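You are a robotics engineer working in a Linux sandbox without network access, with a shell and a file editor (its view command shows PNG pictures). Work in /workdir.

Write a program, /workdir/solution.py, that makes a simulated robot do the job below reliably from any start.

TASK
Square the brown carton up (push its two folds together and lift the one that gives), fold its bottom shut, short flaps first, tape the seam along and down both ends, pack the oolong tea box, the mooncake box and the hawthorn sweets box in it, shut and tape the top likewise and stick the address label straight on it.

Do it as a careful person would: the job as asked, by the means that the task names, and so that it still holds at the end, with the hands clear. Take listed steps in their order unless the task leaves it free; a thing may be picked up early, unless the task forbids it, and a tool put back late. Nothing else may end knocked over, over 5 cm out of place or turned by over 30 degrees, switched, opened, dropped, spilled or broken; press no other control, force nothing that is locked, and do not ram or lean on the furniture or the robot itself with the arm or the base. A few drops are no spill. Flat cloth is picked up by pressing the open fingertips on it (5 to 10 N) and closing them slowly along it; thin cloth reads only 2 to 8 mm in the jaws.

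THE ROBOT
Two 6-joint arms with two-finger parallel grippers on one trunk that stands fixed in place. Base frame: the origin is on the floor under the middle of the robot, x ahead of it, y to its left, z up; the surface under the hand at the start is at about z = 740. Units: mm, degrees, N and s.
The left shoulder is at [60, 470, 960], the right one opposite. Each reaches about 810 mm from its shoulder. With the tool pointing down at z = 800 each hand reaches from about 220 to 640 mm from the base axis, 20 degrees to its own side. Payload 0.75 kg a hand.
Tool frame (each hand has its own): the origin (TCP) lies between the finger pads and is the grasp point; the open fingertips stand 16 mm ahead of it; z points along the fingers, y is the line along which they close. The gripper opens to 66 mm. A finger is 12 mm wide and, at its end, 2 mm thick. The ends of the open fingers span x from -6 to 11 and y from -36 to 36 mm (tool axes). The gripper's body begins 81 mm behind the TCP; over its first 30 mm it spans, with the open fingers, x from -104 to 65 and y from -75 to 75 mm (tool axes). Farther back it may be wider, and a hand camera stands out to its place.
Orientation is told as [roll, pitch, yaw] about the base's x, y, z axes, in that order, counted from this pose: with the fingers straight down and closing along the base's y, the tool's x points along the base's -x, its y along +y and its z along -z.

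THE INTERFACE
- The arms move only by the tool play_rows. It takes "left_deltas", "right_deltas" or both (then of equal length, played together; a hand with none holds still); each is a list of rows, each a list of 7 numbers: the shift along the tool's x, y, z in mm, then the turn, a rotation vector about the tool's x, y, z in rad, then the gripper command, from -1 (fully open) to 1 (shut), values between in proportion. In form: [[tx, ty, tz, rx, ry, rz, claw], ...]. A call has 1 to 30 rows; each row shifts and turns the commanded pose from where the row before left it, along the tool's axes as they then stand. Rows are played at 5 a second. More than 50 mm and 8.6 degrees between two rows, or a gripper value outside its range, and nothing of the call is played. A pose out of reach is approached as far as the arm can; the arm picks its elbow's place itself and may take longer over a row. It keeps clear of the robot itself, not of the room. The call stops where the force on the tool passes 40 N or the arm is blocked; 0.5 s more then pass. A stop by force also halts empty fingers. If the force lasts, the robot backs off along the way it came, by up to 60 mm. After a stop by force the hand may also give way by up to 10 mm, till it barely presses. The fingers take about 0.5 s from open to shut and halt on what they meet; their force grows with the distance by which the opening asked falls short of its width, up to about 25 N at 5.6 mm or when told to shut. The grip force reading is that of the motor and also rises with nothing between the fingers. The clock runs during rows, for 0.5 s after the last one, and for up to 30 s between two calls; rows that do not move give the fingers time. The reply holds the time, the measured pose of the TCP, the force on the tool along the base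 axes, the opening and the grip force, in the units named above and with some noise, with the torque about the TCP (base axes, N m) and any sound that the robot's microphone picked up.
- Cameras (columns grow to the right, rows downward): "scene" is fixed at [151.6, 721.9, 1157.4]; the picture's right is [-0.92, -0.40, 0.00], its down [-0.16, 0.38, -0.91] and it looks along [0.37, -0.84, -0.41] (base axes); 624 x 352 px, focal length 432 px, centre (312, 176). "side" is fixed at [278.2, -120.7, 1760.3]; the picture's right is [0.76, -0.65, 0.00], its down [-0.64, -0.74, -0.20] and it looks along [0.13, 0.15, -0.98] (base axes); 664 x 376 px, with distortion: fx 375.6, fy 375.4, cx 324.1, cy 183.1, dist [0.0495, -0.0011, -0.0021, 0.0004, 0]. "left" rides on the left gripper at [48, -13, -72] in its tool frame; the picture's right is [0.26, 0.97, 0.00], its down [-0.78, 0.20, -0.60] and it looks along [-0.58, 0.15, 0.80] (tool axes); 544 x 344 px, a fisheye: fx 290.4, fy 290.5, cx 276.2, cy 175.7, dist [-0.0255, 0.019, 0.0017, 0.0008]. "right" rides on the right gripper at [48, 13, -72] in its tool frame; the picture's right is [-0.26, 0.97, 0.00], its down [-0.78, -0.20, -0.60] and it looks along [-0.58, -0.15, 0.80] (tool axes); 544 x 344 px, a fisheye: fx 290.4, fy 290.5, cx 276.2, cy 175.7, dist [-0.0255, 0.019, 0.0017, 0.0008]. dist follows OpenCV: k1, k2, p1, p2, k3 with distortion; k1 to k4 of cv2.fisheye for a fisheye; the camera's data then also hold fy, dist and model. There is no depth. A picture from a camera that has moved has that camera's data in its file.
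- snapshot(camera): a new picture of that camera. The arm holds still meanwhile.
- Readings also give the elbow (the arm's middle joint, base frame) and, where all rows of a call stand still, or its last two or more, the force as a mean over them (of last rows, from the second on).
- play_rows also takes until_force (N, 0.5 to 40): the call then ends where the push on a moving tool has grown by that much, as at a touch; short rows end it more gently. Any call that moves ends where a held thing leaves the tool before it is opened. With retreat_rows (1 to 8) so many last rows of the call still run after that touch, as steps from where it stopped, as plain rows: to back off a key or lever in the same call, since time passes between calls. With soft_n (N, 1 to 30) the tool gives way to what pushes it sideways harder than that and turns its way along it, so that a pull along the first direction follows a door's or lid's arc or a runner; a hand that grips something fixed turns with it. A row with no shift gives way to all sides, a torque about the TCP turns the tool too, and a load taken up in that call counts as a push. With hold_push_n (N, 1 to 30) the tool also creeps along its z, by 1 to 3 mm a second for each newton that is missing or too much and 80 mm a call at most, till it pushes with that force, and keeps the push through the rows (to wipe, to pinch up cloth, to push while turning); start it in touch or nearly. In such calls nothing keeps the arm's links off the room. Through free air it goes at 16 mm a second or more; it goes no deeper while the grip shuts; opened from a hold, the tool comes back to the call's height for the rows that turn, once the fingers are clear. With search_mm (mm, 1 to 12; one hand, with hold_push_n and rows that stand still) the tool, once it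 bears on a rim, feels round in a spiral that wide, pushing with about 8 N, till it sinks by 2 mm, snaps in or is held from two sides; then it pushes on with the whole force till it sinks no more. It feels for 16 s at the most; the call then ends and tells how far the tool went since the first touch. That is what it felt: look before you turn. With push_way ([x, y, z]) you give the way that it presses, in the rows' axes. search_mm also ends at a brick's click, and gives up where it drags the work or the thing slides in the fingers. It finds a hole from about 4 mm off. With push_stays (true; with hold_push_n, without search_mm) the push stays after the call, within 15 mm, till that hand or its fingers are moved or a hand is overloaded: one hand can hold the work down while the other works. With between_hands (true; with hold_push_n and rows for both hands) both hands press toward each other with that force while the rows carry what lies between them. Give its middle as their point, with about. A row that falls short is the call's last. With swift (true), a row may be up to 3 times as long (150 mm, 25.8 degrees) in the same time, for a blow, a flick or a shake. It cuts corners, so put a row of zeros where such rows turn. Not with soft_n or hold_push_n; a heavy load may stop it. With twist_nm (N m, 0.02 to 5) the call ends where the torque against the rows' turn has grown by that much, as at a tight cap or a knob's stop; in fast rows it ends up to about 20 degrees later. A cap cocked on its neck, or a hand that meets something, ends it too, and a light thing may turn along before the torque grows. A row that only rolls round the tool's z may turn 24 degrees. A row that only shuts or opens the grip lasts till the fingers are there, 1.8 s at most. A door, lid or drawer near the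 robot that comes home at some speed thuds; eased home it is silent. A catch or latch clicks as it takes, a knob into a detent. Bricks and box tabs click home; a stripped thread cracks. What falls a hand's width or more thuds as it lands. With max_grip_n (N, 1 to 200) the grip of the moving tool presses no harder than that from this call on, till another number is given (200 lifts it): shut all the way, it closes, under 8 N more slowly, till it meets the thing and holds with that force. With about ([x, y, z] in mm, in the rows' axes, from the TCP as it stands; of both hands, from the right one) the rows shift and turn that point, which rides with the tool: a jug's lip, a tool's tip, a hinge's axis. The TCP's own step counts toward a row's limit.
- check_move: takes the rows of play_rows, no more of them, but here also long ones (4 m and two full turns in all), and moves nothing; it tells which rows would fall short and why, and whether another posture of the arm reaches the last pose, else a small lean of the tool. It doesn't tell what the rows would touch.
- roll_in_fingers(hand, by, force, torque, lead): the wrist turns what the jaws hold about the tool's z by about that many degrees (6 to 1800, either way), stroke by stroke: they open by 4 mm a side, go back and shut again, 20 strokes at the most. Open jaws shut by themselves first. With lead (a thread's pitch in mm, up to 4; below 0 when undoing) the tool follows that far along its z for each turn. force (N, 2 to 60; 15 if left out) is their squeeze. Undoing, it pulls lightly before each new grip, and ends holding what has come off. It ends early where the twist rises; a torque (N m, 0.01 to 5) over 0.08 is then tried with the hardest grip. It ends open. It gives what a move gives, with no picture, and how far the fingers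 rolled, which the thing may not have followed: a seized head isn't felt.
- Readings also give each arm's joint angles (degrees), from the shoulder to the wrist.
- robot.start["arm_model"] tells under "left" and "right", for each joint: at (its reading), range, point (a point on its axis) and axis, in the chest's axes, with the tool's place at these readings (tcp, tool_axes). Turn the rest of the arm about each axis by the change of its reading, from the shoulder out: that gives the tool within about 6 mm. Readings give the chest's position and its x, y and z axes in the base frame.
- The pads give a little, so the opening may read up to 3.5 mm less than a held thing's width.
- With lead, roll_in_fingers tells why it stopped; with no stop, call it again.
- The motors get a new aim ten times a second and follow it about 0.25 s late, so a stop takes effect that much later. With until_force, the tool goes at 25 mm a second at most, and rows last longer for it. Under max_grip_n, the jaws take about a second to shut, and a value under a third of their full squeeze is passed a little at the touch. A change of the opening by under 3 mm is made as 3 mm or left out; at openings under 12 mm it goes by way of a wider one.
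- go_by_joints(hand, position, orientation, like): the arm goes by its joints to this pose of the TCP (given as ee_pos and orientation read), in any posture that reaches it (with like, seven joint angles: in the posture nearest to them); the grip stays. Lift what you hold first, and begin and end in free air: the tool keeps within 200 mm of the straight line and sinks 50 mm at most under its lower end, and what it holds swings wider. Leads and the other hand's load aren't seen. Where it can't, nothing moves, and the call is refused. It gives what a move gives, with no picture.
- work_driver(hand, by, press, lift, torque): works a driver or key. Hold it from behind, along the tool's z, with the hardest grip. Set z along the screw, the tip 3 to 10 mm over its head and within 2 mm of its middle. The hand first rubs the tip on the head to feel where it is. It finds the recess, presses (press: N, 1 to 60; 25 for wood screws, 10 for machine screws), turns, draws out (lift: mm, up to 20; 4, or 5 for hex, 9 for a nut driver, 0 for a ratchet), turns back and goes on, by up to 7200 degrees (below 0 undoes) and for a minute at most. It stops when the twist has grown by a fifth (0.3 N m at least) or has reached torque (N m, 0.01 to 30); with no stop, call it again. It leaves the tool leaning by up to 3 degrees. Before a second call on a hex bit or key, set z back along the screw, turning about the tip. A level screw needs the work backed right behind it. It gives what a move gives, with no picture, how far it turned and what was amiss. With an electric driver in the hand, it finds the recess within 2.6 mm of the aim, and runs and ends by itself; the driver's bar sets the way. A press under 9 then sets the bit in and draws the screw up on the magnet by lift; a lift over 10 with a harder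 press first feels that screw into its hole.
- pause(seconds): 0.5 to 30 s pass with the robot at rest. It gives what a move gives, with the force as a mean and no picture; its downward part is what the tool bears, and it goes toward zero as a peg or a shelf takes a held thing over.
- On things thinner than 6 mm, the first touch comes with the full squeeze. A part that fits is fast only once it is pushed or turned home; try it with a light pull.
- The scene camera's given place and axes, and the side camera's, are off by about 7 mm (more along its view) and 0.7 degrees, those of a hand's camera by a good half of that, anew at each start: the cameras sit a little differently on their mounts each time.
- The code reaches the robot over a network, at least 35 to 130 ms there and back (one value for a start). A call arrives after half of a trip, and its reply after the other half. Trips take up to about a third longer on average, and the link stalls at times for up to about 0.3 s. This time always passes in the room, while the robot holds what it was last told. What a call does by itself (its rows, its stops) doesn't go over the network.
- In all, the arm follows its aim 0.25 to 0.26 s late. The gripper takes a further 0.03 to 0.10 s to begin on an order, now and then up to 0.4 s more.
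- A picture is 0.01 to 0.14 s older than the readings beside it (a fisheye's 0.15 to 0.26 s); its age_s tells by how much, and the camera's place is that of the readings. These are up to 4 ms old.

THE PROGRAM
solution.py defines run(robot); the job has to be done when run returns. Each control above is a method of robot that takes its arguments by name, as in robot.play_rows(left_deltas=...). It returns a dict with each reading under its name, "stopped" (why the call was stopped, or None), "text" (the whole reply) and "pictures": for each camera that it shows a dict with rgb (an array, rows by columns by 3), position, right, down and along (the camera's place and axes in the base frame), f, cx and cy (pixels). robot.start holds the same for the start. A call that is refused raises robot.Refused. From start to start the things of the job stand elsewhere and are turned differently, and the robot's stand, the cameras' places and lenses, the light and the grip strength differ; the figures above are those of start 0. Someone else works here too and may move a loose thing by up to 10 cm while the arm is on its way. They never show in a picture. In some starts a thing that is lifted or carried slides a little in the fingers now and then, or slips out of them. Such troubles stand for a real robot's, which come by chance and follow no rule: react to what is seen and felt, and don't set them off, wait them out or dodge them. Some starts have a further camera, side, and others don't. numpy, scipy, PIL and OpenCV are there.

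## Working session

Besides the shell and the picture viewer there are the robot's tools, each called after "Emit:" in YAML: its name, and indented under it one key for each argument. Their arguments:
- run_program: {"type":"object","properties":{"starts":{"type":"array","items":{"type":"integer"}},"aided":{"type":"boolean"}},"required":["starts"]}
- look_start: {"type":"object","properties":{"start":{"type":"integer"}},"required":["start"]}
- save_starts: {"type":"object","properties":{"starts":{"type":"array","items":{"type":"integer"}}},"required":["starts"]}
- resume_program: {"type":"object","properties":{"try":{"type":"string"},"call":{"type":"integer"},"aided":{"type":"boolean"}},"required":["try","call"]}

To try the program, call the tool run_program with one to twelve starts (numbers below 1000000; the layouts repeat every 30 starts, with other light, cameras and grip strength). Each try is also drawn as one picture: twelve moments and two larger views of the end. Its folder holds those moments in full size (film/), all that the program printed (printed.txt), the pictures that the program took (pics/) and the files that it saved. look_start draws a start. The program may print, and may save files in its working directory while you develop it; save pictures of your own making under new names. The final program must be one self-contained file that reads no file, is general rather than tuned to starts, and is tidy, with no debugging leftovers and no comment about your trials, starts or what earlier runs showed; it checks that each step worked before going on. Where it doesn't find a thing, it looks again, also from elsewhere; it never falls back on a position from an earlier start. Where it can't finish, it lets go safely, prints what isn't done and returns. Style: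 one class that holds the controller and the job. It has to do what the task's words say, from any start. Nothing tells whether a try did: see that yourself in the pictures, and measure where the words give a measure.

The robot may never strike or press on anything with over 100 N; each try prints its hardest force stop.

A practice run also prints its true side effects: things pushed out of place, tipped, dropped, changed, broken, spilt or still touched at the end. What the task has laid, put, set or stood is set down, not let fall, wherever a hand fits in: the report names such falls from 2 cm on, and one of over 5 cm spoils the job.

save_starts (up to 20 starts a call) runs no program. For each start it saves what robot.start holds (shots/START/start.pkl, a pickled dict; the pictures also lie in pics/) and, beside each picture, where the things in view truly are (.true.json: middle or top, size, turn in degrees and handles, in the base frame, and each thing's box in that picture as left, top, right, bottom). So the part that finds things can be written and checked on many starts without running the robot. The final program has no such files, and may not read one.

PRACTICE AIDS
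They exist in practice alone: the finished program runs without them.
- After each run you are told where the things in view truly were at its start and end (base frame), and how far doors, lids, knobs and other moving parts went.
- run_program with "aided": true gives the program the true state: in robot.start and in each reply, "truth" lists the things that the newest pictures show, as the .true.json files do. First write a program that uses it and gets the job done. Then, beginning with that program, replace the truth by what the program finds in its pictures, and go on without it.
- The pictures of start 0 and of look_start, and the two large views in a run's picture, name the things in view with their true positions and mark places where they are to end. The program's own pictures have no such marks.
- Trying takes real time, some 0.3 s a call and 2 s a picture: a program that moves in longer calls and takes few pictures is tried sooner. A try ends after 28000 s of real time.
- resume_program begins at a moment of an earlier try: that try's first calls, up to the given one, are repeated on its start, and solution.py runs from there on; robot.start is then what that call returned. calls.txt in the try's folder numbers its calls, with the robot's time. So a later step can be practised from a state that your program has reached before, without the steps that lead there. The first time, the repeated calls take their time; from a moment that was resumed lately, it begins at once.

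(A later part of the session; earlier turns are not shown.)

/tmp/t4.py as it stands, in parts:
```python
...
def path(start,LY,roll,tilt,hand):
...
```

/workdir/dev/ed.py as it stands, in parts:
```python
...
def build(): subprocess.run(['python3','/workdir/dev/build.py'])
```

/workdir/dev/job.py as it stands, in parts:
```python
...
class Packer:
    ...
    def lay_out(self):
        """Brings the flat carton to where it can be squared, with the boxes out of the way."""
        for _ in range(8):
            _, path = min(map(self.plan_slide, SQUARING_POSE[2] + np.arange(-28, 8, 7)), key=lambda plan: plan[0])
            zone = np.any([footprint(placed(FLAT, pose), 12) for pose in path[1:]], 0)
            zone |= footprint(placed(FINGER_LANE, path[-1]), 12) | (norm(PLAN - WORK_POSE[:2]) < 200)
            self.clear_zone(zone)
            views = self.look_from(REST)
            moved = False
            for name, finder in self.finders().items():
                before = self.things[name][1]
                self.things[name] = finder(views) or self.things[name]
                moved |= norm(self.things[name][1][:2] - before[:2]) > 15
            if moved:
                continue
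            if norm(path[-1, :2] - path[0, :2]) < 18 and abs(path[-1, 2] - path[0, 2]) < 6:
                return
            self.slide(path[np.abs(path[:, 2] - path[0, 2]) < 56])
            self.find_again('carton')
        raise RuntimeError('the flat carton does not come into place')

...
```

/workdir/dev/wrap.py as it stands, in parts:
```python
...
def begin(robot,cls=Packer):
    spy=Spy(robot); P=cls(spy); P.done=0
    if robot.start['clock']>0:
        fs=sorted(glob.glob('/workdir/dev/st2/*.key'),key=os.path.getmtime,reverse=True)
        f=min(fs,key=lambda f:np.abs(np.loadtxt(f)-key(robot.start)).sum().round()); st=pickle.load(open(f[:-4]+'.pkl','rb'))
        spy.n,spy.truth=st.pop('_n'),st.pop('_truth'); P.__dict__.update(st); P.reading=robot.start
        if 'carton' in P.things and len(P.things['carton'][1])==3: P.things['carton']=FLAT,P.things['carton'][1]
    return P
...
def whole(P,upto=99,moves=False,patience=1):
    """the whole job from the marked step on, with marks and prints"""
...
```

```bash
cd /workdir; cat dev/src/80_label.py dev/src/90_job.py dev/src/20_things.py; cat dev/s.sh dev/p.sh dev/ed.py
```

```text
    # -------------------------------------------------------------------------------- label

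    def pinching(self, place, angle, tilt, claw=None):
        """A waypoint of the right hand with one finger over the other, pointing to a heading and tilted down."""
        return aim(place, turn(UP, angle) @ turn(LEFTWARD, tilt) @ frame(AHEAD, -UP), claw)

    def take_label(self):
        """Pinches the label's free end and draws the label off its feeder."""
        self.find_again('feeder')
        pose = self.things['feeder'][1]

        def at(along, lift, claw=None):
            return self.pinching(placed(vec(along - 55, 0, 75 + lift), pose), pose[2], 16, claw)

        start = at(-45, 110)
        self.go({RIGHT: [aim(claw=opening(30))]})
        self.by_joints(RIGHT, inverse(RIGHT, start['place'], start['axes'], LABEL_POSTURE))
        self.go({RIGHT: [at(-40, 4)]}, SLOW, rest=1)
        self.settle(RIGHT)
        self.go({RIGHT: [at(0, 2)]}, CREEP, rest=1)
        self.settle(RIGHT)
        self.go({RIGHT: [aim(claw=SHUT)]}, rest=5, max_grip_n=200)
        self.go({RIGHT: [at(-40, 10), at(-100, 35)]}, CREEP)
        self.go({RIGHT: [at(-100, 140)]})

    def stick_label(self):
        """Lays the label on the carton, far end first. The left hand holds it while the right one lets go."""
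        pose = self.things['carton'][1]
        top = 2 * ON_BOTTOM

        def laying(angle, lift=0):
            place = placed(vec(57 - 113 * cos(angle), LABEL_ASIDE, top + 113 * sin(angle) + lift), pose)
            return self.pinching(place, pose[2], 24)

        def pressing(along, lift, force=0):
            return tip_aim(placed(vec(along, LABEL_ASIDE, top + lift), pose), facing(pose[2] - 90, 25), opening(0), -force * UP, 1)

        self.go({RIGHT: [laying(42, 25)]}, rest=2)
        self.settle(RIGHT, within=2)
        self.travel({LEFT: pressing(25, 130)})
        self.go({RIGHT: [laying(angle) for angle in (42, 32, 22, 14, 7)]}, CREEP, rest=1)
        self.go({LEFT: [pressing(25, 15)]})
        self.go({LEFT: [pressing(25, 0), pressing(25, 0, 12)]}, CREEP, rest=1)
        self.go({RIGHT: [aim(claw=opening(12))]}, rest=2)
        self.go({RIGHT: [self.shifted(RIGHT, 5 * UP - 60 * heading(pose[2]))]}, CREEP)
        self.go({RIGHT: [self.shifted(RIGHT, 110 * UP - 20 * heading(pose[2]))]})
        self.retire(RIGHT)
        for along in (-10, -45, 45):
            self.go({LEFT: [self.shifted(LEFT, 25 * UP, push=NO_PUSH), pressing(along, 20)]}, SLOW)
            self.go({LEFT: [pressing(along, 0), pressing(along, 0, 10)]}, CREEP, rest=2)
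        self.go({LEFT: [pressing(45, 100)]})

    def label(self):
        self.take_label()
        self.stick_label()

    def is_labelled(self):
        """Whether the label lies on the carton, parallel to the seam."""
        pose = self.find_standing(FOLDED)
        shape = LABEL + UP * (2 * ON_BOTTOM - 76)
        for post in [REST, *ELSEWHERE]:
            guess = vec(*placed(LABEL_ASIDE * LEFTWARD, pose)[:2], pose[2])
            seen, support = fit(lambda v: placed(shape, v), guess, (15, 15, 10), self.look_from(post), (WHITE,))
            if support > .5:
                return abs(seen[2] - pose[2]) < 10
        return False
    # -------------------------------------------------------------------------- the whole job

    def back_off(self, hand, loaded):
        """Draws a hand back along its fingers and up, as far as its joints allow."""
        claw = self.goal[hand]['claw']
        self.move({hand: [aim(claw=claw if loaded else min(claw, opening(20)), push=NO_PUSH)]}, rest=2)
        for way, distance in (-self.goal[hand]['axes'][:, 2], 0 if loaded else 50), (UP, 150):
            goal, free = self.goal[hand], 0
            while free < distance and (goal['place'] + free * way)[2] < TABLE + 400 and joint_margin(
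                    inverse(hand, goal['place'] + (free + 10) * way, goal['axes'], goal['q'])) > 1:
                free += 10
            self.move({hand: [self.shifted(hand, free * way)]}, SLOW)

    def withdraw(self):
        """Brings both hands to rest from wherever a step has failed, and sets down what they still hold."""
        for _ in range(3):
            try:
                self.wait(1)
                if self.gun_grip is not None and self.width(LEFT) < 10:
                    self.contact[LEFT], self.gun_grip = FINGERTIPS, None
                if self.held_box and self.width(self.held_box[1][0]) < 10:
                    self.held_box = None
                loaded = LEFT if self.gun_grip is not None else self.held_box and self.held_box[1][0]
                for hand in sorted(HANDS, key=lambda hand: -self.pose(hand)[0][2]):
                    self.back_off(hand, hand == loaded)
                self.retire(*(hand for hand in HANDS if hand != loaded))
                if self.gun_grip is not None:
                    self.return_gun()
                elif self.held_box:
                    self.set_box_down(self.things[self.held_box[0]][1])
                return self.retire(*HANDS)
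            except (RuntimeError, self.robot.Refused) as trouble:
                print(f'While withdrawing: {trouble}')

    def steps(self):
        """The job in order: what is to be done, the action, and the check that it has worked."""
        return [('find the things', self.survey, lambda: self.furniture is not None),
                ('square the carton', self.square, self.is_square),
                ('stand it on end', self.stand_up, self.is_standing),
                ('shut and tape the bottom', self.seal, self.is_sealed),
                ('turn the carton over', self.turn_over, self.is_upright),
                ('spread the top flaps', self.spread_flaps, self.is_spread),
                *((f'pack the {name}', partial(self.pack_box, name), partial(self.is_packed, name)) for name in PACKED_AT),
                ('shut and tape the top', self.seal, self.is_sealed),
                ('stick the label on', self.label, self.is_labelled)]

    def achieve(self, task, action, check):
        """Acts till the check finds the task done. False if it never does."""
        for self.attempt in range(6):
            try:
                action()
            except (RuntimeError, self.robot.Refused) as trouble:
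                print(f'Trying to {task}: {trouble}')
                self.withdraw()
            try:
                if check():
                    return True
            except (RuntimeError, self.robot.Refused) as trouble:
                print(f'Checking on the attempt to {task}: {trouble}')
                self.withdraw()
        return False

    def work(self):
        steps = self.steps()
        while steps and self.achieve(*steps[0]):
            steps.pop(0)
        self.withdraw() if steps else self.retire(*HANDS)
        print('Not done: ' + ', '.join(step[0] for step in steps) if steps else 'The job is done.')


def run(robot):
    Packer(robot).work()
# ------------------------------------------------------------------------------------ things

# The flat carton, about its middle. The fold that gives is at +x, the bottom flaps are at -y.
FLAT = np.concatenate([block((-170, -30), (-47, 47), (0, 8)), block((-166.5, -33.5), (-117, 117), (4, 8)),
                       block((-30, 170), (-51, 51), (0, 12)), block((-26.5, 166.5), (-121, 121), (9, 12)),
                       block((-166.5, 26.5), (-121, 121), (0, 3))])
FLAT_RIM = np.concatenate([corners(np.linspace(-170, 170, 15), (-121, 121), (0,)),
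                           corners((-170, 170), np.linspace(-121, 121, 11), (0,))])
FINGER_LANE = block((-215, 260), (-45, 45), (0, 1))
SQUARING_ROOM = np.concatenate([FLAT_RIM, corners((-240, -205), (-25, 0, 25), (0,)),
                                corners((200, 235, 270), (-70, 0, 70), (0,)),
                                corners((300,), (-25, 25), (0,))])
LONG_HINGE, SHORT_HINGE = 51, 47  # from the middle of the walls
ON_FLAPS, ON_BOTTOM = LONG_HINGE + 70, LONG_HINGE + 3  # heights of that middle over the table
PIVOT = 24  # from that middle toward the open end
STRAIGHT, FOLDED = (0, 0, 0, 0), (90, 90, 90, 90)
BOXES = {'mooncake box': (RED, (110, 56, 36)), 'hawthorn sweets box': (YELLOW, (85, 45, 32)),
         'oolong tea box': (GREEN, (105, 54, 40))}
# Where each box goes: along the carton, and how far above its floor. The last lies on the other two.
PACKED_AT = {'oolong tea box': (30, 0), 'mooncake box': (-30, 0), 'hawthorn sweets box': (0, 40)}
FLOOR = 6
# The tape gun's x runs from the handle toward the roller; lying, its z is up.
GUN_MIDDLE = vec(0, 0, 29)
GUN_HANDLE = block((-153, -27), (-29, -9), (-17, 17))
GUN_HUB = np.concatenate([disc(vec(35.5, 8, 25 * side), 37, side) for side in (1, -1)])
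GUN_ROLL = disc(vec(35.5, 8, 24), 55)
GUN_RED = np.concatenate([GUN_HANDLE, GUN_HUB])
GUN_BULK = np.concatenate([GUN_HANDLE, GUN_ROLL, block((80, 154), (-63, -5), (-29, 29))]) + GUN_MIDDLE
GUN_ROLLER, ROLLER_RADIUS = vec(141.5, -50.5, 0), 10
GUN_HOLD, GUN_PIVOT, HANDLE_WIDTH = vec(-50, -19, -7), vec(-46, -19, -13), 23
GUN_DROOP = 46  # by which it is let swing down in the fingers
# The label's x runs from its free end into the feeder.
LABEL = block((-57, 57), (-38, 38), (74.5, 75))
FEEDER = block((-34, 84), (-60, 60), (0, 75))


def box_shape(size):
    return block((-size[0] / 2, size[0] / 2), (-size[1] / 2, size[1] / 2), (0, size[2]))


def carton_shape(upper, lower, corner=90):
    """The opened carton about its middle, with its long walls along x and its flaps at both ends of z.

    upper and lower are the flaps' inward angles at the walls toward -y, +x, +y and -x.
    """
    slant = 70 * heading(corner)
    posts = [-100 * AHEAD - slant, 100 * AHEAD - slant, 100 * AHEAD + slant, -100 * AHEAD + slant]
    parts = []
    for i, post in enumerate(posts):
        side = posts[(i + 1) % 4] - post
        hinge = SHORT_HINGE if i % 2 else LONG_HINGE
        panels = [block((0, 3), (0, norm(side)), (-hinge, hinge))]
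        for end, angle in (1, upper[i]), (-1, lower[i]):
            flap = block((0, 3), (3.5, norm(side) - 3.5), sorted((0, 70 * end)))
            panels.append(flap @ turn(LEFTWARD, angle * end) + UP * hinge * end)
        parts.append(np.concatenate(panels) @ [np.cross(unit(side), UP), unit(side), UP] + post)
    return np.concatenate(parts)


def lying_carton(corner, far=STRAIGHT):
    """The carton on a long wall, about that wall's middle, with open flaps toward -y."""
    return (carton_shape(STRAIGHT, far, corner) + 70 * heading(corner)) @ turn(AHEAD, 90).T + 3 * UP


def standing_carton(level, upper):
    """The carton on end, with its middle at the level ON_FLAPS or ON_BOTTOM."""
    return carton_shape(upper, STRAIGHT if level == ON_FLAPS else FOLDED) + UP * level


def pivot_height(rolled):
    """The height of the point by which the carton is squeezed, when rolled so far off its open flaps."""
    return 103 * sin(rolled) + max((ON_FLAPS - PIVOT) * cos(rolled), -(ON_BOTTOM + PIVOT) * cos(rolled))


def rolled_carton(rolled):
    """The carton with its bottom shut, about that point."""
    return (carton_shape(FOLDED, STRAIGHT) + UP * PIVOT) @ turn(LEFTWARD, -rolled).T + UP * pivot_height(rolled)


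def gun_axes(lean):
    """The axes of the gun on its roller, travelling along x with its handle leaning that way."""
    return turn(LEFTWARD, lean) @ np.column_stack([-UP, -AHEAD, LEFTWARD])


def hand_points(width):
    """Points on the surface of a hand in the tool frame, with its fingers so far open."""
    fingers = [corners((-6 - .34 * back, 6 + .34 * back), vec(-1, 1) * (width / 2 + 2 + .32 * back), (16 - back,))
               for back in (0, 16, 36, 56, 76)]
    return np.concatenate([*fingers, corners((-22, 22), (-75, -38, 0, 38, 75), (-81, -112)),
                           corners((45, 65), (-30, 0, 30), (-82, -103)),
                           corners((-65, -92, -120), (-30, 30), (-110, -150)),
                           corners((-35, 35), (-35, 35), (-150, -195, -235))])


#!/bin/bash
# summary of the last N runs: s.sh N
for d in $(ls -d /workdir/runs/* | tail -${1:-1}); do echo "--- $(basename $d)"; grep -E "^(FAIL|NOT YET|GAVE|CRASH|While|Not done|== call|  File|[A-Za-z]+Error)|!!" $d/printed.txt | grep -v "\['heard: [rip, snap]*'\]" | sed -E 's/== call ([0-9]+) t=([0-9]+) (.*)/[\1 \3]/; s/ the / /g; s/  +/ /g' | cut -c1-${2:-230} | awk '/^\[/{printf "%s ",$0; n=1; next}{if(n)print ""; n=0; print}END{print ""}'; done
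#!/bin/bash
# compact print of the last run: p.sh [first [last]]
f=$(ls -d /workdir/runs/* | tail -1)/printed.txt; [ -n "$RUN" ] && f=$(ls -d /workdir/runs/$RUN /workdir/runs/$RUN* 2>/dev/null | head -1)/printed.txt
python3 - "$f" "${1:-0}" "${2:-9999}" <<'P'
import sys,re
L=open(sys.argv[1]).read().replace('\n      T ','  T ').split('\n'); n=0; last=[]
for l in L:
    m=re.search(r'(?:#|== call )(\d+)',l)
    if m: n=int(m.group(1))
    if '  T ' in l:
        a,*ts=l.split('  T '); l=' T '.join([a]+[t for t in ts if t not in last]); last=ts
    if l.strip() and int(sys.argv[2])<=n<=int(sys.argv[3]): print(re.sub(r'  +',' ',l.replace('-0 ','0 '))[:260])
P
"""usage: from ed import rep; rep('50', old, new)"""
import glob,subprocess
def rep(part,old,new):
    f=glob.glob(f'/workdir/dev/src/{part}*.py')[0]; s=open(f).read(); assert s.count(old)==1,(s.count(old),old[:60]); open(f,'w').write(s.replace(old,new))
def between(part,a,b,new):
    """replaces from the start of a up to (not including) b; b None = end of file"""
    f=glob.glob(f'/workdir/dev/src/{part}*.py')[0]; s=open(f).read(); assert s.count(a)==1,(s.count(a),a[:60]); i=s.index(a); j=len(s) if b is None else s.index(b,i+1); open(f,'w').write(s[:i]+new+s[j:])
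def build(): subprocess.run(['python3','/workdir/dev/build.py'])
```

```bash
cd /workdir; cat dev/dry3.py; sed -n 1505,1512p dev/job.py; cat dev/dry2.py | head -70
```

```text
"""dry run of the later steps"""
import sys; sys.path.insert(0,'/workdir/dev')
from dry2 import *
def load(n):
    job.fit=realfit; P=Dry(n); st=pickle.load(open(f'/tmp/lay{n}.pkl','rb')); P.__dict__.update(st); P.worst={}; P.rows=P.calls=P.pics=0
    P.things['carton']=FLAT,P.things['carton'][1]
    P.finders=lambda:{n:(lambda V,n=n:P.things[n]) for n in P.things}; job.fit=lambda f,g,*a,**k:(np.array(g,float),1.); P.lay_out=lambda:0
    P.is_taped=lambda *a:True; P.find_packed=lambda n,v:vec(PACKED_AT[n][0],0,40); P.moves=[]; P.find_box=lambda n,v:P.things[n]
    lag=P.lag; P.lag=lambda h:lag(h)+UP*(5 if sys._getframe(1).f_code.co_name in('raise_walls','<dictcomp>') else 14 if sys._getframe(1).f_code.co_name=='lay_tape' else 0)
    return P
if __name__=='__main__':
  for n in map(int,sys.argv[2:] or range(30)):
    P=load(n)
    for name,f,c in P.steps()[1:int(sys.argv[1])]:
        try: f(); c()
        except RuntimeError as e: print('FAIL',n,name,e,[x.lineno for x in traceback.extract_tb(sys.exc_info()[2])][1:-2]); break
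        if len(sys.argv)==3 or any(v[0]<{'arms':20,'joint':3,'q6':7,'room':8}[k] for k,v in P.worst.items()): report(P,'%d %s'%(n,name[:12]))
        P.worst={}
                break
        self.go({LEFT: [self.rolling(-end, 24, -5, forward=5)]}, CREEP)
        for along in (-86, -76, -66):
            along += 12 * np.clip(self.width(LEFT) - width, 0, 2.5)
            self.go({LEFT: [self.rolling(along, 22, 3), self.rolling(along, -4, 5)]}, CREEP, rest=1)
            if self.lag(LEFT)[2] > 5:
                offset, seat = self.gun_grip
                self.hold_gun(offset + (self.lag(LEFT)[2] - top - 4) * seat[:, 0], seat)
"""kinematic dry run of the real program on saved start pictures: python3 dev/dry2.py first_step last_step starts..."""
import sys,pickle,copy; sys.path.insert(0,'/workdir/dev')
from wrap import *
def arm(h,q,w=40):
    e,wr,_,_,Q=links(h,q); p=wr+200*Q[:,2]; t=np.linspace(0,1,9)[:,None]
    P=hand_points(w); mid=np.concatenate([corners((0,),(-50,0,50),(-97,)),corners((-92,),(0,),(-130,)),corners((0,),(0,),(-30,-60,-130,-170,-210))])
    X=np.concatenate([p+P@Q.T,p+mid@Q.T,e+(wr-e)*t,SHOULDER[h]+(e-SHOULDER[h])*t]); return X,np.r_[np.zeros(len(P)),22,22,22,28,15,25,35,35,38,np.full(18,38)]
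class Dry(Packer):
    dry=True
    def __init__(s,n):
        st=pickle.load(open(f'/workdir/shots/{n}/start.pkl','rb')); s.rows=0; s.calls=0; s.pics=0; s.worst={}; s.n=n
        class R:
            start=st; Refused=KeyError; n=0; truth={}
            def snapshot(r,camera): return dict(pictures=st['pictures'])
            def play_rows(r,**k):
                s.calls+=1; rows=next(v for a,v in k.items() if 'deltas' in a); s.rows+=len(rows)+3
                for a,v in k.items():
                    if 'deltas' in a:
                        v=np.array(v); assert norm(v[:,:3]).max()<50 and np.degrees(norm(v[:,3:6]).max())<8.6,(norm(v[:,:3]).max(),np.degrees(norm(v[:,3:6]).max()))
                s.check(); return dict(st,stopped=None,text='heard: rip snap')
            def go_by_joints(r,**k):
                h=k['hand']; s.track[h]=[dict(s.goal[h],**aim(*forward(h,q)),q=q) for q in np.linspace(s.goal[h]['q'],np.delete(k['like'],2)*JOINT_SENSE[h],12)]; w=s.worst.get('q6',(99,'','')); s.check(); s.worst['q6']=w
                s.calls+=1; s.rows+=10; return dict(st,stopped=None,text='')
            def pause(r,seconds): s.rows+=5*seconds; return dict(st,stopped=None,text='')
        s.ready=False; s.track={h:[] for h in HANDS}; super().__init__(R()); s.V=Packer.look(s,*HANDS,*s.fixed_cameras); s.ready=True; s.step=''
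    def joints(s,h): return s.goal[h]['q'] if s.ready else super().joints(h)
    def row_to(s,h,g): s.track[h].append(g); return super().row_to(h,g)
    def note(s,k,v,info=''):
        if v<s.worst.get(k,(1e9,))[0]: s.worst[k]=(v,s.step,info)
    def check(s):
        fn=['%s:%d'%(f.name,f.lineno) for f in traceback.extract_stack() if f.filename.endswith('job.py') and f.name not in('move','go')][-2:]; s.step='.'.join(fn)
        rel=None if s.furniture is None else s.relief('carton',*BOXES,*(['gun'] if 'gun' in s.step or 'tape' in s.step else []),*(['feeder'] if 'label' in s.step else []))
        for i in range(max(map(len,s.track.values()))):
            G={h:s.track[h][i] if s.track[h] else s.goal[h] for h in HANDS}; B={h:arm(h,G[h]['q'],33*(1-G[h]['claw'])) for h in HANDS}
            if getattr(s,'gun_grip',None) is not None:
                p,Q=s.gun_grip; X=np.concatenate([corners(np.linspace(-150,-30,5),(-19,),(0,)),corners((35,),(8,),(0,))+33*np.array([heading(a) for a in range(0,360,45)]),corners((100,140),(-45,),(0,))])
                B[LEFT]=(np.vstack([B[LEFT][0],G[LEFT]['place']+(p+X@Q.T)@G[LEFT]['axes'].T]),np.r_[B[LEFT][1],np.full(5,18),np.full(10,28)])
            D=norm(B[LEFT][0][:,None]-B[RIGHT][0])-B[LEFT][1][:,None]-B[RIGHT][1]; s.note('arms',D.min(),tuple(map(int,np.unravel_index(D.argmin(),D.shape))))
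            for h in HANDS:
                if not s.track[h]: continue
                s.note('joint',joint_margin(G[h]['q']),(h[0],G[h]['q'].round())); s.note('q6',abs(G[h]['q'][4]),h[0])
                if rel is not None:
                    X,r=B[h]; H=lookup(rel,cells(X),0); c=np.where((H>0)|(np.arange(len(X))>19),X[:,2]-r-TABLE-H,99); s.note('room',c.min(),(h[0],int(c.argmin()),X[c.argmin()].round()))
        s.track={h:[] for h in HANDS}
    def calibrate(s):
        from pnp import truepose
        from lay import truth
        T=truth(s.n); fl=s.find_flat(s.V); gun=T.get('red tape gun')
        if gun: g=vec(*gun['centre'][:2],gun['yaw'])
        else: g=search([(GUN_HANDLE, share(s.V, 44, (RED,))), (GUN_HUB, share(s.V, 54, (RED,))),(GUN_ROLL, share(s.V, 50, (RED, TAPE, YELLOW)))],range(0,360,6),PLAN[...,1]>200)[0]
        L=T['address label']; s.things={'carton':fl,'gun':(GUN_BULK,g),'feeder':(np.concatenate([LABEL,FEEDER]),vec(*L['centre'][:2],wrap(L['yaw']+90,180))),**{n:(box_shape(BOXES[n][1]),vec(*T[n]['centre'][:2],T[n]['yaw'])) for n in BOXES}}
        s.finders=lambda:{n:(lambda V,n=n:s.things[n]) for n in s.things}; s.find_flat=lambda V:s.things['carton']; job.fit=lambda f,g,*a,**k:(np.array(g,float),1.)
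        s.adjust=lambda *a:1; super().calibrate(); return s.V
    def look(s,*c): s.pics+=len(c) or 4; return s.V
    def holds(s,*a): return True
    def draw_box(s,n):
        d=s.drag; T={}; s.drag=lambda t,f:(T.update(t),d(t,f)); super().draw_box(n); del s.drag; t=list(T.values())[0]; s.things[n][1][:2]+=(t[1]-t[0])[:2]; s.moves.append('draw')
    def slide(s,path): super().slide(path); s.things['carton']=(FLAT,path[-1]); s.paths.append(path)
    def shift_box(s,n,z): b=s.things[n][1]; super().shift_box(n,z); s.moves.append(n[:3])
realfit=job.fit
def picture(P,start):
    im=np.dstack([255-np.minimum(P.furniture,120)*1.5]*3).astype(np.uint8); im[P.table_top]=(200,255,200)
    for T,c in((start,(255,0,0)),(P.things,(0,0,255))):
        for s,p in T.values(): cv2.polylines(im,list(np.int32(cells(placed(s,p)))),True,c)
    for path in P.paths:
        for p in path: cv2.polylines(im,[np.int32(cells(placed(block((-170,170),(-121,121),(0,1))[4],p)))],True,(0,160,160))
    im=im[::-1,::-1][20:,30:-10].copy(); cv2.putText(im,str(P.n),(2,14),0,.5,(0,0,0)); return im
def report(P,tag):
    print(tag,'t=%d calls %d pics %d'%(P.rows/5,P.calls,P.pics),*['%s %.0f'%(k,v[0])+(' <%s %s>'%v[1:] if v[0]<{'arms':20,'joint':3,'q6':7,'room':8}[k] else '') for k,v in sorted(P.worst.items())]); P.worst={}
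if __name__=='__main__':
```

```bash
cd /workdir; python3 - <<'E'
import sys; sys.path.insert(0,'dev'); from ed import *
rep('40','np.arange(-28, 8, 7)','np.arange(-14, 8, 7)'); build()
E
cat > solution.py <<'E'
import sys; sys.path.insert(0,'/workdir/dev')
from wrap import *
def run(robot):
    P=begin(robot); whole(P)
E
sed -n 70,100p dev/dry2.py; time python3 dev/dry2.py 25 16 2>&1 | cut -c1-400; python3 dev/dry3.py 3 25 16 | cut -c1-300
```

```text
if __name__=='__main__':
    ims=[]
    for n in map(int,sys.argv[1:]) if sys.argv[1:] else range(30):
        job.fit=realfit; P=Dry(n); start={}; P.paths=[]; P.moves=[]
        try:
            P.survey(); start=dict(P.things); P.lay_out()
        except RuntimeError as e: print('FAIL',e)
        report(P,'%2d moves %d%s slides %d end %s'%(n,len(P.moves),'D'*P.moves.count('draw'),len(P.paths),P.things['carton'][1].round())); ims.append(picture(P,start))
        P.robot=None; pickle.dump({k:v for k,v in P.__dict__.items() if not callable(v) and k not in('V','robot')},open(f'/tmp/lay{n}.pkl','wb'))
    ims+=[ims[0]*0]*(-len(ims)%6); cv2.imwrite('/workdir/v/m.png',np.vstack([np.hstack(ims[i:i+6]) for i in range(0,len(ims),6)]))
25 moves 1 slides 1 end [ 370.  110. -104.] t=85 calls 32 pics 37 arms 28 joint 10 q6 23 room 14
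16 moves 2 slides 2 end [410.  60. -90.] t=118 calls 52 pics 46 arms 30 joint 19 q6 20 room 44
25 square the c t=48 calls 13 pics 4 arms 118 joint 23 q6 14 room -4 <square:1155.raise_walls:1212 ('l', 46, array([402., 364., 794.]))>
25 stand it on  t=67 calls 22 pics 8 arms 182 joint 22 q6 27 room 8 <stand_up:1242 ('l', 20, array([183.,  97., 843.]))>
16 square the c t=48 calls 13 pics 4 arms 118 joint 25 q6 32 room 6 <square:1155.raise_walls:1212 ('l', 46, array([380., 335., 804.]))>
real	0m4.109s
user	0m4.038s
sys	0m0.183s
```

Emit:
run_program:
  starts: [16,4,25]
  aided: true

```text
start 16: the program ran to its end; ended at 223 s after 146 calls; force stops 1, the hardest at 40 N; side effects: none; picture: runs/098_start16/film.png
truly, at the start (base frame, mm): brown carton middle [489.0, 154.0, 742.0], turned -89.0 degrees; oolong tea box middle [384.0, -142.0, 760.0], turned -139.0 degrees; brown carton inside top [445.0, 154.0, 813.0], turned -89.0 degrees; mooncake box middle [327.0, 2.0, 758.0], turned -73.0 degrees; hawthorn sweets box middle [308.0, -294.0, 756.0], turned -141.0 degrees; address label middle [420.0, -327.0, 815.0], turned -87.0 degrees; brown carton left bottom flap middle [407.0, 183.0, 748.0], turned to 0.0 degrees (shut 90.0, open 0.0); brown carton front bottom flap middle [403.0, 153.0, 742.0], turned to 0.0 degrees (shut 90.0, open 0.0); brown carton left wall middle [489.0, 184.0, 748.0], turned to 2.0 degrees (shut 90.0, open 0.0); brown carton back bottom flap middle [404.0, 13.0, 751.0], turned to 0.0 degrees (shut 90.0, open 0.0); brown carton left top flap middle [571.0, 185.0, 748.0], turned to 0.0 degrees (shut 90.0, open 0.0); red tape gun middle [437.0, 385.0, 769.0], turned 15.0 degrees; brown carton back wall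 middle [491.0, 14.0, 751.0], turned to 178.0 degrees (shut 90.0, open 0.0); brown carton front top flap middle [576.0, 155.0, 742.0], turned to 0.0 degrees (shut 90.0, open 0.0); label feeder middle [446.0, -326.0, 777.0], turned -87.0 degrees; brown carton back top flap middle [577.0, 15.0, 751.0], turned to 0.0 degrees (shut 90.0, open 0.0)
truly, at the end (base frame, mm): brown carton middle [428.0, 70.0, 742.0], turned -93.0 degrees; oolong tea box middle [329.0, -466.0, 760.0], turned -151.0 degrees; mooncake box middle [502.0, -471.0, 758.0], turned 178.0 degrees; hawthorn sweets box middle [308.0, -294.0, 756.0], turned -141.0 degrees; address label middle [420.0, -327.0, 815.0], turned -87.0 degrees; brown carton left bottom flap middle [349.0, 142.0, 806.0], turned to 0.4 degrees (shut 90.0, open 0.0); brown carton left wall middle [431.0, 138.0, 806.0], turned to 62.0 degrees (shut 90.0, open 0.0); brown carton back bottom flap middle [339.0, 8.0, 869.0], turned to 0.5 degrees (shut 90.0, open 0.0); brown carton right bottom flap middle [340.0, -61.0, 804.0], turned to -0.0 degrees (shut 90.0, open 0.0); label feeder middle [446.0, -326.0, 777.0], turned -87.0 degrees; brown carton back wall middle [425.0, 4.0, 869.0], turned to 118.0 degrees (shut 90.0, open 0.0); brown carton right wall middle [422.0, -65.0, 805.0], turned to 62.0 degrees (shut 90.0, open 0.0); brown carton left top flap middle [514.0, 135.0, 806.0], turned to 0.0 degrees (shut 90.0, open 0.0); red tape gun middle [437.0, 385.0, 769.0], turned 15.0 degrees; brown carton front bottom flap middle [342.0, 74.0, 742.0], turned to 0.0 degrees (shut 90.0, open 0.0); brown carton back top flap middle [511.0, 0.0, 869.0], turned to 0.0 degrees (shut 90.0, open 0.0)
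truly, parts that move: brown carton left bottom flap turns from 90 (shut) to 0 (open) degrees: 0 at the start, 0 to 0.5 on the way, 0.4 at the end; brown carton front bottom flap turns from 90 (shut) to 0 (open) degrees: 0 at the start, -0.1 to 0 on the way, 0 at the end; brown carton left wall turns from 90 (shut) to 0 (open) degrees: 2 at the start, 2 to 116.7 on the way, 62 at the end; brown carton back bottom flap turns from 90 (shut) to 0 (open) degrees: 0 at the start, 0 to 0.6 on the way, 0.5 at the end; brown carton left top flap turns from 90 (shut) to 0 (open) degrees: 0 at the start, 0 to 0 on the way, 0 at the end; brown carton back wall turns from 90 (shut) to 0 (open) degrees: 178 at the start, 63.3 to 178 on the way, 118 at the end; brown carton front top flap turns from 90 (shut) to 0 (open) degrees: 0 at the start, 0 to 0.1 on the way, 0 at the end; brown carton back top flap turns from 90 (shut) to 0 (open) degrees: 0 at the start, 0 to 0 on the way, 0 at the end

start 4: the program ran to its end; ended at 964 s after 615 calls; force stops 0; side effects: none; picture: runs/098_start4/film.png
truly, at the start (base frame, mm): brown carton middle [424.0, 128.0, 742.0], turned -111.0 degrees; oolong tea box middle [517.0, -423.0, 760.0], turned -174.0 degrees; brown carton inside top [382.0, 144.0, 813.0], turned -111.0 degrees; mooncake box middle [345.0, -193.0, 758.0], turned 24.0 degrees; hawthorn sweets box middle [247.0, -393.0, 756.0], turned 169.0 degrees; address label middle [523.0, -270.0, 815.0], turned -83.0 degrees; brown carton left wall middle [435.0, 156.0, 748.0], turned to 2.0 degrees (shut 90.0, open 0.0); brown carton left bottom flap middle [358.0, 186.0, 748.0], turned to 0.0 degrees (shut 90.0, open 0.0); brown carton front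 bottom flap middle [343.0, 159.0, 742.0], turned to 0.0 degrees (shut 90.0, open 0.0); label feeder middle [549.0, -267.0, 777.0], turned -83.0 degrees; brown carton left top flap middle [512.0, 127.0, 748.0], turned to 0.0 degrees (shut 90.0, open 0.0); brown carton front top flap middle [505.0, 98.0, 742.0], turned to 0.0 degrees (shut 90.0, open 0.0); brown carton back wall middle [374.0, -2.0, 751.0], turned to 178.0 degrees (shut 90.0, open 0.0); brown carton back bottom flap middle [294.0, 28.0, 751.0], turned to 0.0 degrees (shut 90.0, open 0.0); brown carton right wall middle [364.0, -31.0, 744.0], turned to 2.0 degrees (shut 90.0, open 0.0); brown carton back top flap middle [455.0, -33.0, 751.0], turned to 0.0 degrees (shut 90.0, open 0.0)
truly, at the end (base frame, mm): brown carton middle [281.0, 96.0, 792.0], turned 48.0 degrees; address label middle [346.0, 43.0, 846.0], turned -42.0 degrees; brown carton right top flap middle [381.0, 98.0, 839.0], turned to 90.0 degrees (shut 90.0, open 0.0); brown carton front top flap middle [308.0, 72.0, 843.0], turned to 90.3 degrees (shut 90.0, open 0.0); brown carton right wall middle [404.0, 125.0, 792.0], turned to 88.7 degrees (shut 90.0, open 0.0); brown carton back top flap middle [363.0, 26.0, 843.0], turned to 90.3 degrees (shut 90.0, open 0.0); brown carton left top flap middle [291.0, 1.0, 839.0], turned to 90.1 degrees (shut 90.0, open 0.0); brown carton left wall middle [267.0, -26.0, 792.0], turned to 88.7 degrees (shut 90.0, open 0.0); label feeder middle [549.0, -267.0, 777.0], turned -83.0 degrees; brown carton back wall middle [390.0, 2.0, 792.0], turned to 91.3 degrees (shut 90.0, open 0.0); red tape gun middle [454.0, 417.0, 769.0], turned 11.0 degrees
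truly, parts that move: brown carton left wall turns from 90 (shut) to 0 (open) degrees: 2 at the start, 2 to 135 on the way, 88.7 at the end; brown carton left bottom flap turns from 90 (shut) to 0 (open) degrees: 0 at the start, 0 to 142.9 on the way, 89.7 at the end; brown carton front bottom flap turns from 90 (shut) to 0 (open) degrees: 0 at the start, 0 to 90.4 on the way, 90 at the end; brown carton left top flap turns from 90 (shut) to 0 (open) degrees: 0 at the start, 0 to 141.6 on the way, 90.1 at the end; brown carton front top flap turns from 90 (shut) to 0 (open) degrees: 0 at the start, -109.3 to 90.4 on the way, 90.3 at the end; brown carton back wall turns from 90 (shut) to 0 (open) degrees: 178 at the start, 45 to 178 on the way, 91.3 at the end; brown carton back bottom flap turns from 90 (shut) to 0 (open) degrees: 0 at the start, -8.9 to 90.4 on the way, 90 at the end; brown carton right wall turns from 90 (shut) to 0 (open) degrees: 2 at the start, 2 to 135 on the way, 88.7 at the end

start 25: the program ran to its end; ended at 476 s after 311 calls; force stops 0; side effects: none; picture: runs/098_start25/film.png
truly, at the start (base frame, mm): brown carton middle [411.0, 148.0, 742.0], turned -80.0 degrees; oolong tea box middle [296.0, -173.0, 760.0], turned -18.0 degrees; brown carton inside top [367.0, 140.0, 813.0], turned -80.0 degrees; mooncake box middle [519.0, -315.0, 758.0], turned 9.0 degrees; hawthorn sweets box middle [381.0, -387.0, 756.0], turned 14.0 degrees; address label middle [466.0, -172.0, 815.0], turned -61.0 degrees; label feeder middle [488.0, -159.0, 777.0], turned -61.0 degrees; brown carton right bottom flap middle [360.0, -34.0, 744.0], turned to -0.0 degrees (shut 90.0, open 0.0); brown carton back bottom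 flap middle [351.0, -5.0, 751.0], turned to 0.0 degrees (shut 90.0, open 0.0); brown carton right wall middle [441.0, -20.0, 744.0], turned to 2.0 degrees (shut 90.0, open 0.0); brown carton back wall middle [436.0, 10.0, 751.0], turned to 178.0 degrees (shut 90.0, open 0.0); brown carton front bottom flap middle [326.0, 132.0, 742.0], turned to 0.0 degrees (shut 90.0, open 0.0); brown carton left bottom flap middle [325.0, 163.0, 748.0], turned to 0.0 degrees (shut 90.0, open 0.0); brown carton left wall middle [406.0, 177.0, 748.0], turned to 2.0 degrees (shut 90.0, open 0.0); brown carton back top flap middle [521.0, 25.0, 751.0], turned to 0.0 degrees (shut 90.0, open 0.0); brown carton left top flap middle [487.0, 192.0, 748.0], turned to 0.0 degrees (shut 90.0, open 0.0)
truly, at the end (base frame, mm): brown carton middle [291.0, -46.0, 861.0], turned -113.0 degrees; oolong tea box middle [335.0, -281.0, 760.0], turned 0.0 degrees; brown carton inside top [357.0, -74.0, 906.0], turned -113.0 degrees; mooncake box middle [519.0, -315.0, 758.0], turned 9.0 degrees; hawthorn sweets box middle [381.0, -387.0, 756.0], turned 14.0 degrees; address label middle [466.0, -172.0, 815.0], turned -61.0 degrees; brown carton right bottom flap middle [331.0, -138.0, 909.0], turned to 88.7 degrees (shut 90.0, open 0.0); brown carton right wall middle [316.0, -171.0, 861.0], turned to 87.3 degrees (shut 90.0, open 0.0); brown carton back bottom flap middle [394.0, -97.0, 934.0], turned to 53.2 degrees (shut 90.0, open 0.0); brown carton front bottom flap middle [317.0, -57.0, 933.0], turned to 53.2 degrees (shut 90.0, open 0.0); brown carton back wall middle [421.0, -108.0, 861.0], turned to 92.7 degrees (shut 90.0, open 0.0); brown carton right top flap middle [316.0, -170.0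, 779.0], turned to 0.0 degrees (shut 90.0, open 0.0); red tape gun middle [426.0, 394.0, 769.0], turned 14.0 degrees; brown carton left bottom flap middle [380.0, -15.0, 909.0], turned to 88.7 degrees (shut 90.0, open 0.0); label feeder middle [488.0, -159.0, 777.0], turned -61.0 degrees; brown carton back top flap middle [420.0, -107.0, 775.0], turned to 1.7 degrees (shut 90.0, open 0.0)
truly, parts that move: brown carton right bottom flap turns from 90 (shut) to 0 (open) degrees: -0 at the start, -0 to 143.5 on the way, 88.7 at the end; brown carton back bottom flap turns from 90 (shut) to 0 (open) degrees: 0 at the start, -12.5 to 90.4 on the way, 53.2 at the end; brown carton right wall turns from 90 (shut) to 0 (open) degrees: 2 at the start, 2 to 135 on the way, 87.3 at the end; brown carton back wall turns from 90 (shut) to 0 (open) degrees: 178 at the start, 45 to 178 on the way, 92.7 at the end; brown carton front bottom flap turns from 90 (shut) to 0 (open) degrees: 0 at the start, -0.2 to 90.4 on the way, 53.2 at the end; brown carton left bottom flap turns from 90 (shut) to 0 (open) degrees: 0 at the start, 0 to 142.6 on the way, 88.7 at the end; brown carton left wall turns from 90 (shut) to 0 (open) degrees: 2 at the start, 2 to 135 on the way, 87.3 at the end; brown carton back top flap turns from 90 (shut) to 0 (open) degrees: 0 at the start, -1.6 to 2.6 on the way, 1.7 at the end
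```

```bash
cd /workdir; dev/s.sh 3; RUN=098_start16 dev/p.sh 108 150
```

```text
--- 098_start16
[36 find things] 
 !!#116 ['stopped in row 19 (left hand): force on tool passed its limit at 40 N (the readings are from after stop); commanded pose is now measured one']
NOT YET #124 square carton
NOT YET #146 square carton
GAVE UP early

--- 098_start25
[36 find things] [118 square carton] [133 stand it on end] 
FAIL #212 shut and tape bottom RuntimeError('the roller has left carton') [('seal', 1599), ('lay_tape', 1521)]
NOT YET #260 shut and tape bottom
FAIL #284 shut and tape bottom RuntimeError('the left hand does not reach [ 240. -72. 1145.]') [('lay_tape', 1498), ('travel', 731), ('go', 668), ('move', 640)]
NOT YET #311 shut and tape bottom
GAVE UP early

--- 098_start4
[36 find things] [95 square carton] [111 stand it on end] 
NOT YET #225 shut and tape bottom
[302 shut and tape bottom] [323 turn carton over] [346 spread top flaps] [394 pack oolong tea box] [430 pack mooncake box] [465 pack hawthorn sweets box] [567 shut and tape top] [615 stick label on] 
 !!#116 ['stopped in row 19 (left hand): the force on the tool passed its limit at 40 N (the readings are from after the stop); the commanded pose is now the measured one']
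 fit find_carton [425. 24. -89.5 105. ] 0.32
 fit find_carton [427.3 102.9 -91.3 44.3] 0.95
NOT YET #124 square the carton T 425 95 742 y-92 t0 lw=44
 fit find_carton [427.3 -52. -91.1 117.4] 0.39
 fit find_carton [430.5 77.9 -91.7 61.6] 0.91
NOT YET #146 square the carton T 428 70 742 y-93 t0 lw=62
GAVE UP early
```

```bash
cd /workdir; RUN=098_start25 dev/p.sh 100 320 | cut -c1-220
```

```text
== call 118 t=176 square the carton T 343 38 742 y-99 t0 lw=92
 fit find_carton [373. 76.1 79.3 -0.6 -0.2 -0.7 0.4] 0.90
== call 133 t=198 stand it on end T 298 91 861 y-100 t90 lw=89
 fit find_carton [349.6 43.7 46.1 -1. 0.1 -0.8 0.9] 0.93
 fit find_carton [347.6 43.5 46.2 -1.2 84. -0.7 84.8] 0.91
 fit find_carton [343.8 47.8 45.3 90. 90. 90. 90. ] 0.87
 fit find_gun [425.5 396.5 15. ] 0.85
 fit take_gun [427.8 395.6 14.1] 0.84
 fit gauge_gun [ 2.5 -2.4 -15. -0. 5. -0.1] 0.83
 #190 w 24.1 T roller [-113. 16. -69.] model [-89. -5. -72.] lean 2/-6 side 4 carton [-2. 6.] top 121.0
 #192 w 23.5 T roller [-114. 19. -3.] model [-94. -5. -6.] lean 0/-6 side 4 carton [-2. 6.] top 121.0
 #195 w 25.6 T roller [-114. 17. -74.] model [-79. -7. -73.] lean 4/-7 side 4 carton [-2. 6.] top 121.0
 #197 w 23.1 T roller [-115. 20. -4.] model [-97. -4. -4.] lean 0/-6 side 3 carton [-2. 6.] top 121.0
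 #200 w 27.4 T roller [-112. 24. -79.] model [-65. -8. -74.] lean 6/-8 side 7 carton [-2. 6.] top 121.0
 #202 w 22.5 T roller [-113. 26. -6.] model [-97. -8. -3.] lean -1/-6 side 6 carton [-1. 6.] top 121.0
 #204 w 22.2 T roller [-109. 17. 23.] model [-94. -10. 28.] lean -2/-6 side 3 carton [-1. 6.] top 121.0
 #207 w 22.1 T roller [-90. 22. 11.] model [-79. -7. 10.] lean 9/5 side 4 carton [-1. 6.] top 121.0
 #211 w 21.8 T roller [106. 86. -2.] model [ 87. 38. -10.] lean 2/5 side 16 carton [-84. -32.] top 121.0
FAIL #212 shut and tape the bottom RuntimeError('the roller has left the carton') [('seal', 1599), ('lay_tape', 1521)]
 #212 l 342 38 1106 lag -1 0 -20 F 2 -6 -1 w 21.8 || r 372 -13 930 lag -2 0 -1 F 2 2 18 w 30.3 T 279 -19 861 y-109 t90 kb=90 kt=2 fb=53 ft=3 lb=90 lw=87 rb=90
Trying to shut and tape the bottom: the roller has left the carton
 fit find_carton [365.7 38.9 29.2 90. 90. 90. 90. ] 0.06
 fit find_carton [365.7 38.9 29.2 90. 90. 90. 90. ] 0.06
 fit find_carton [361.1 33.6 26.9 75.5 73. 75. 84.8] 0.08
 fit find_carton [356.5 -2.9 46.9 45.2 86. 48. 49.3] 0.09
 fit find_carton [387.6 34.1 46.2 44.9 86. 0.9 84.2] 0.08
 fit find_carton [389. 38.2 51. 45.4 85.4 -6.5 83.8] 0.07
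 fit find_carton [358.4 72.9 60.5 -67.3 81.2 -39.5 82.2] 0.08
 fit find_carton [359. -69.5 68.5 90. 90. 90. 90. ] 0.72
 fit find_gun [434.9 396.1 14.1] 0.86
NOT YET #260 shut and tape the bottom T 289 -40 861 y-112 t90 kb=53 fb=53 lb=89 lw=87 rb=89
 fit find_carton [358.7 -70.2 66.7 90. 90. 90. 90. ] 0.88
 fit find_gun [435.1 396.2 14.2] 0.88
 fit take_gun [437.2 395. 13.3] 0.84
 fit gauge_gun [ 2. -2.6 -3.6 0.1 6.2 -0.1] 0.83
FAIL #284 shut and tape the bottom RuntimeError('the left hand does not reach [ 240. -72. 1145.]') [('lay_tape', 1498), ('travel', 731), ('go', 668), ('move', 640)]
 #284 l 342 206 1105 lag -1 -1 1 F 3 -4 -2 w 21.8 || r 379 -21 930 lag -4 1 0 F -1 0 18 w 58.9 T 290 -40 861 y-112 t90 kb=90 kt=2 fb=90 lb=90 lw=87 rb=90
Trying to shut and tape the bottom: the left hand does not reach [ 240. -72. 1145.]
 fit find_carton [360. -76.7 66.8 90. 90. 90. 90. ] 0.67
 fit find_carton [360. -76.7 66.8 90. 90. 90. 90. ] 0.67
 fit find_carton [359.9 -76.5 66.9 53.2 88.5 54.7 86.8] 0.84
 fit find_carton [359.9 -76.5 66.9 53.2 88.5 54.5 86.8] 0.84
 fit find_carton [359.8 -76.9 66.8 53.3 87.3 30.8 86.8] 0.80
 fit find_carton [360. -76.9 66.8 52.4 87.7 4.4 86.3] 0.71
 fit find_carton [362.4 -78.5 64.6 -86.5 45.5 -41.8 65.4] 0.39
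 fit find_gun [431.1 394.1 14.2] 0.91
NOT YET #311 shut and tape the bottom T 291 -46 861 y-113 t90 kb=53 fb=53 lb=88 lw=87 rb=88
GAVE UP early
```

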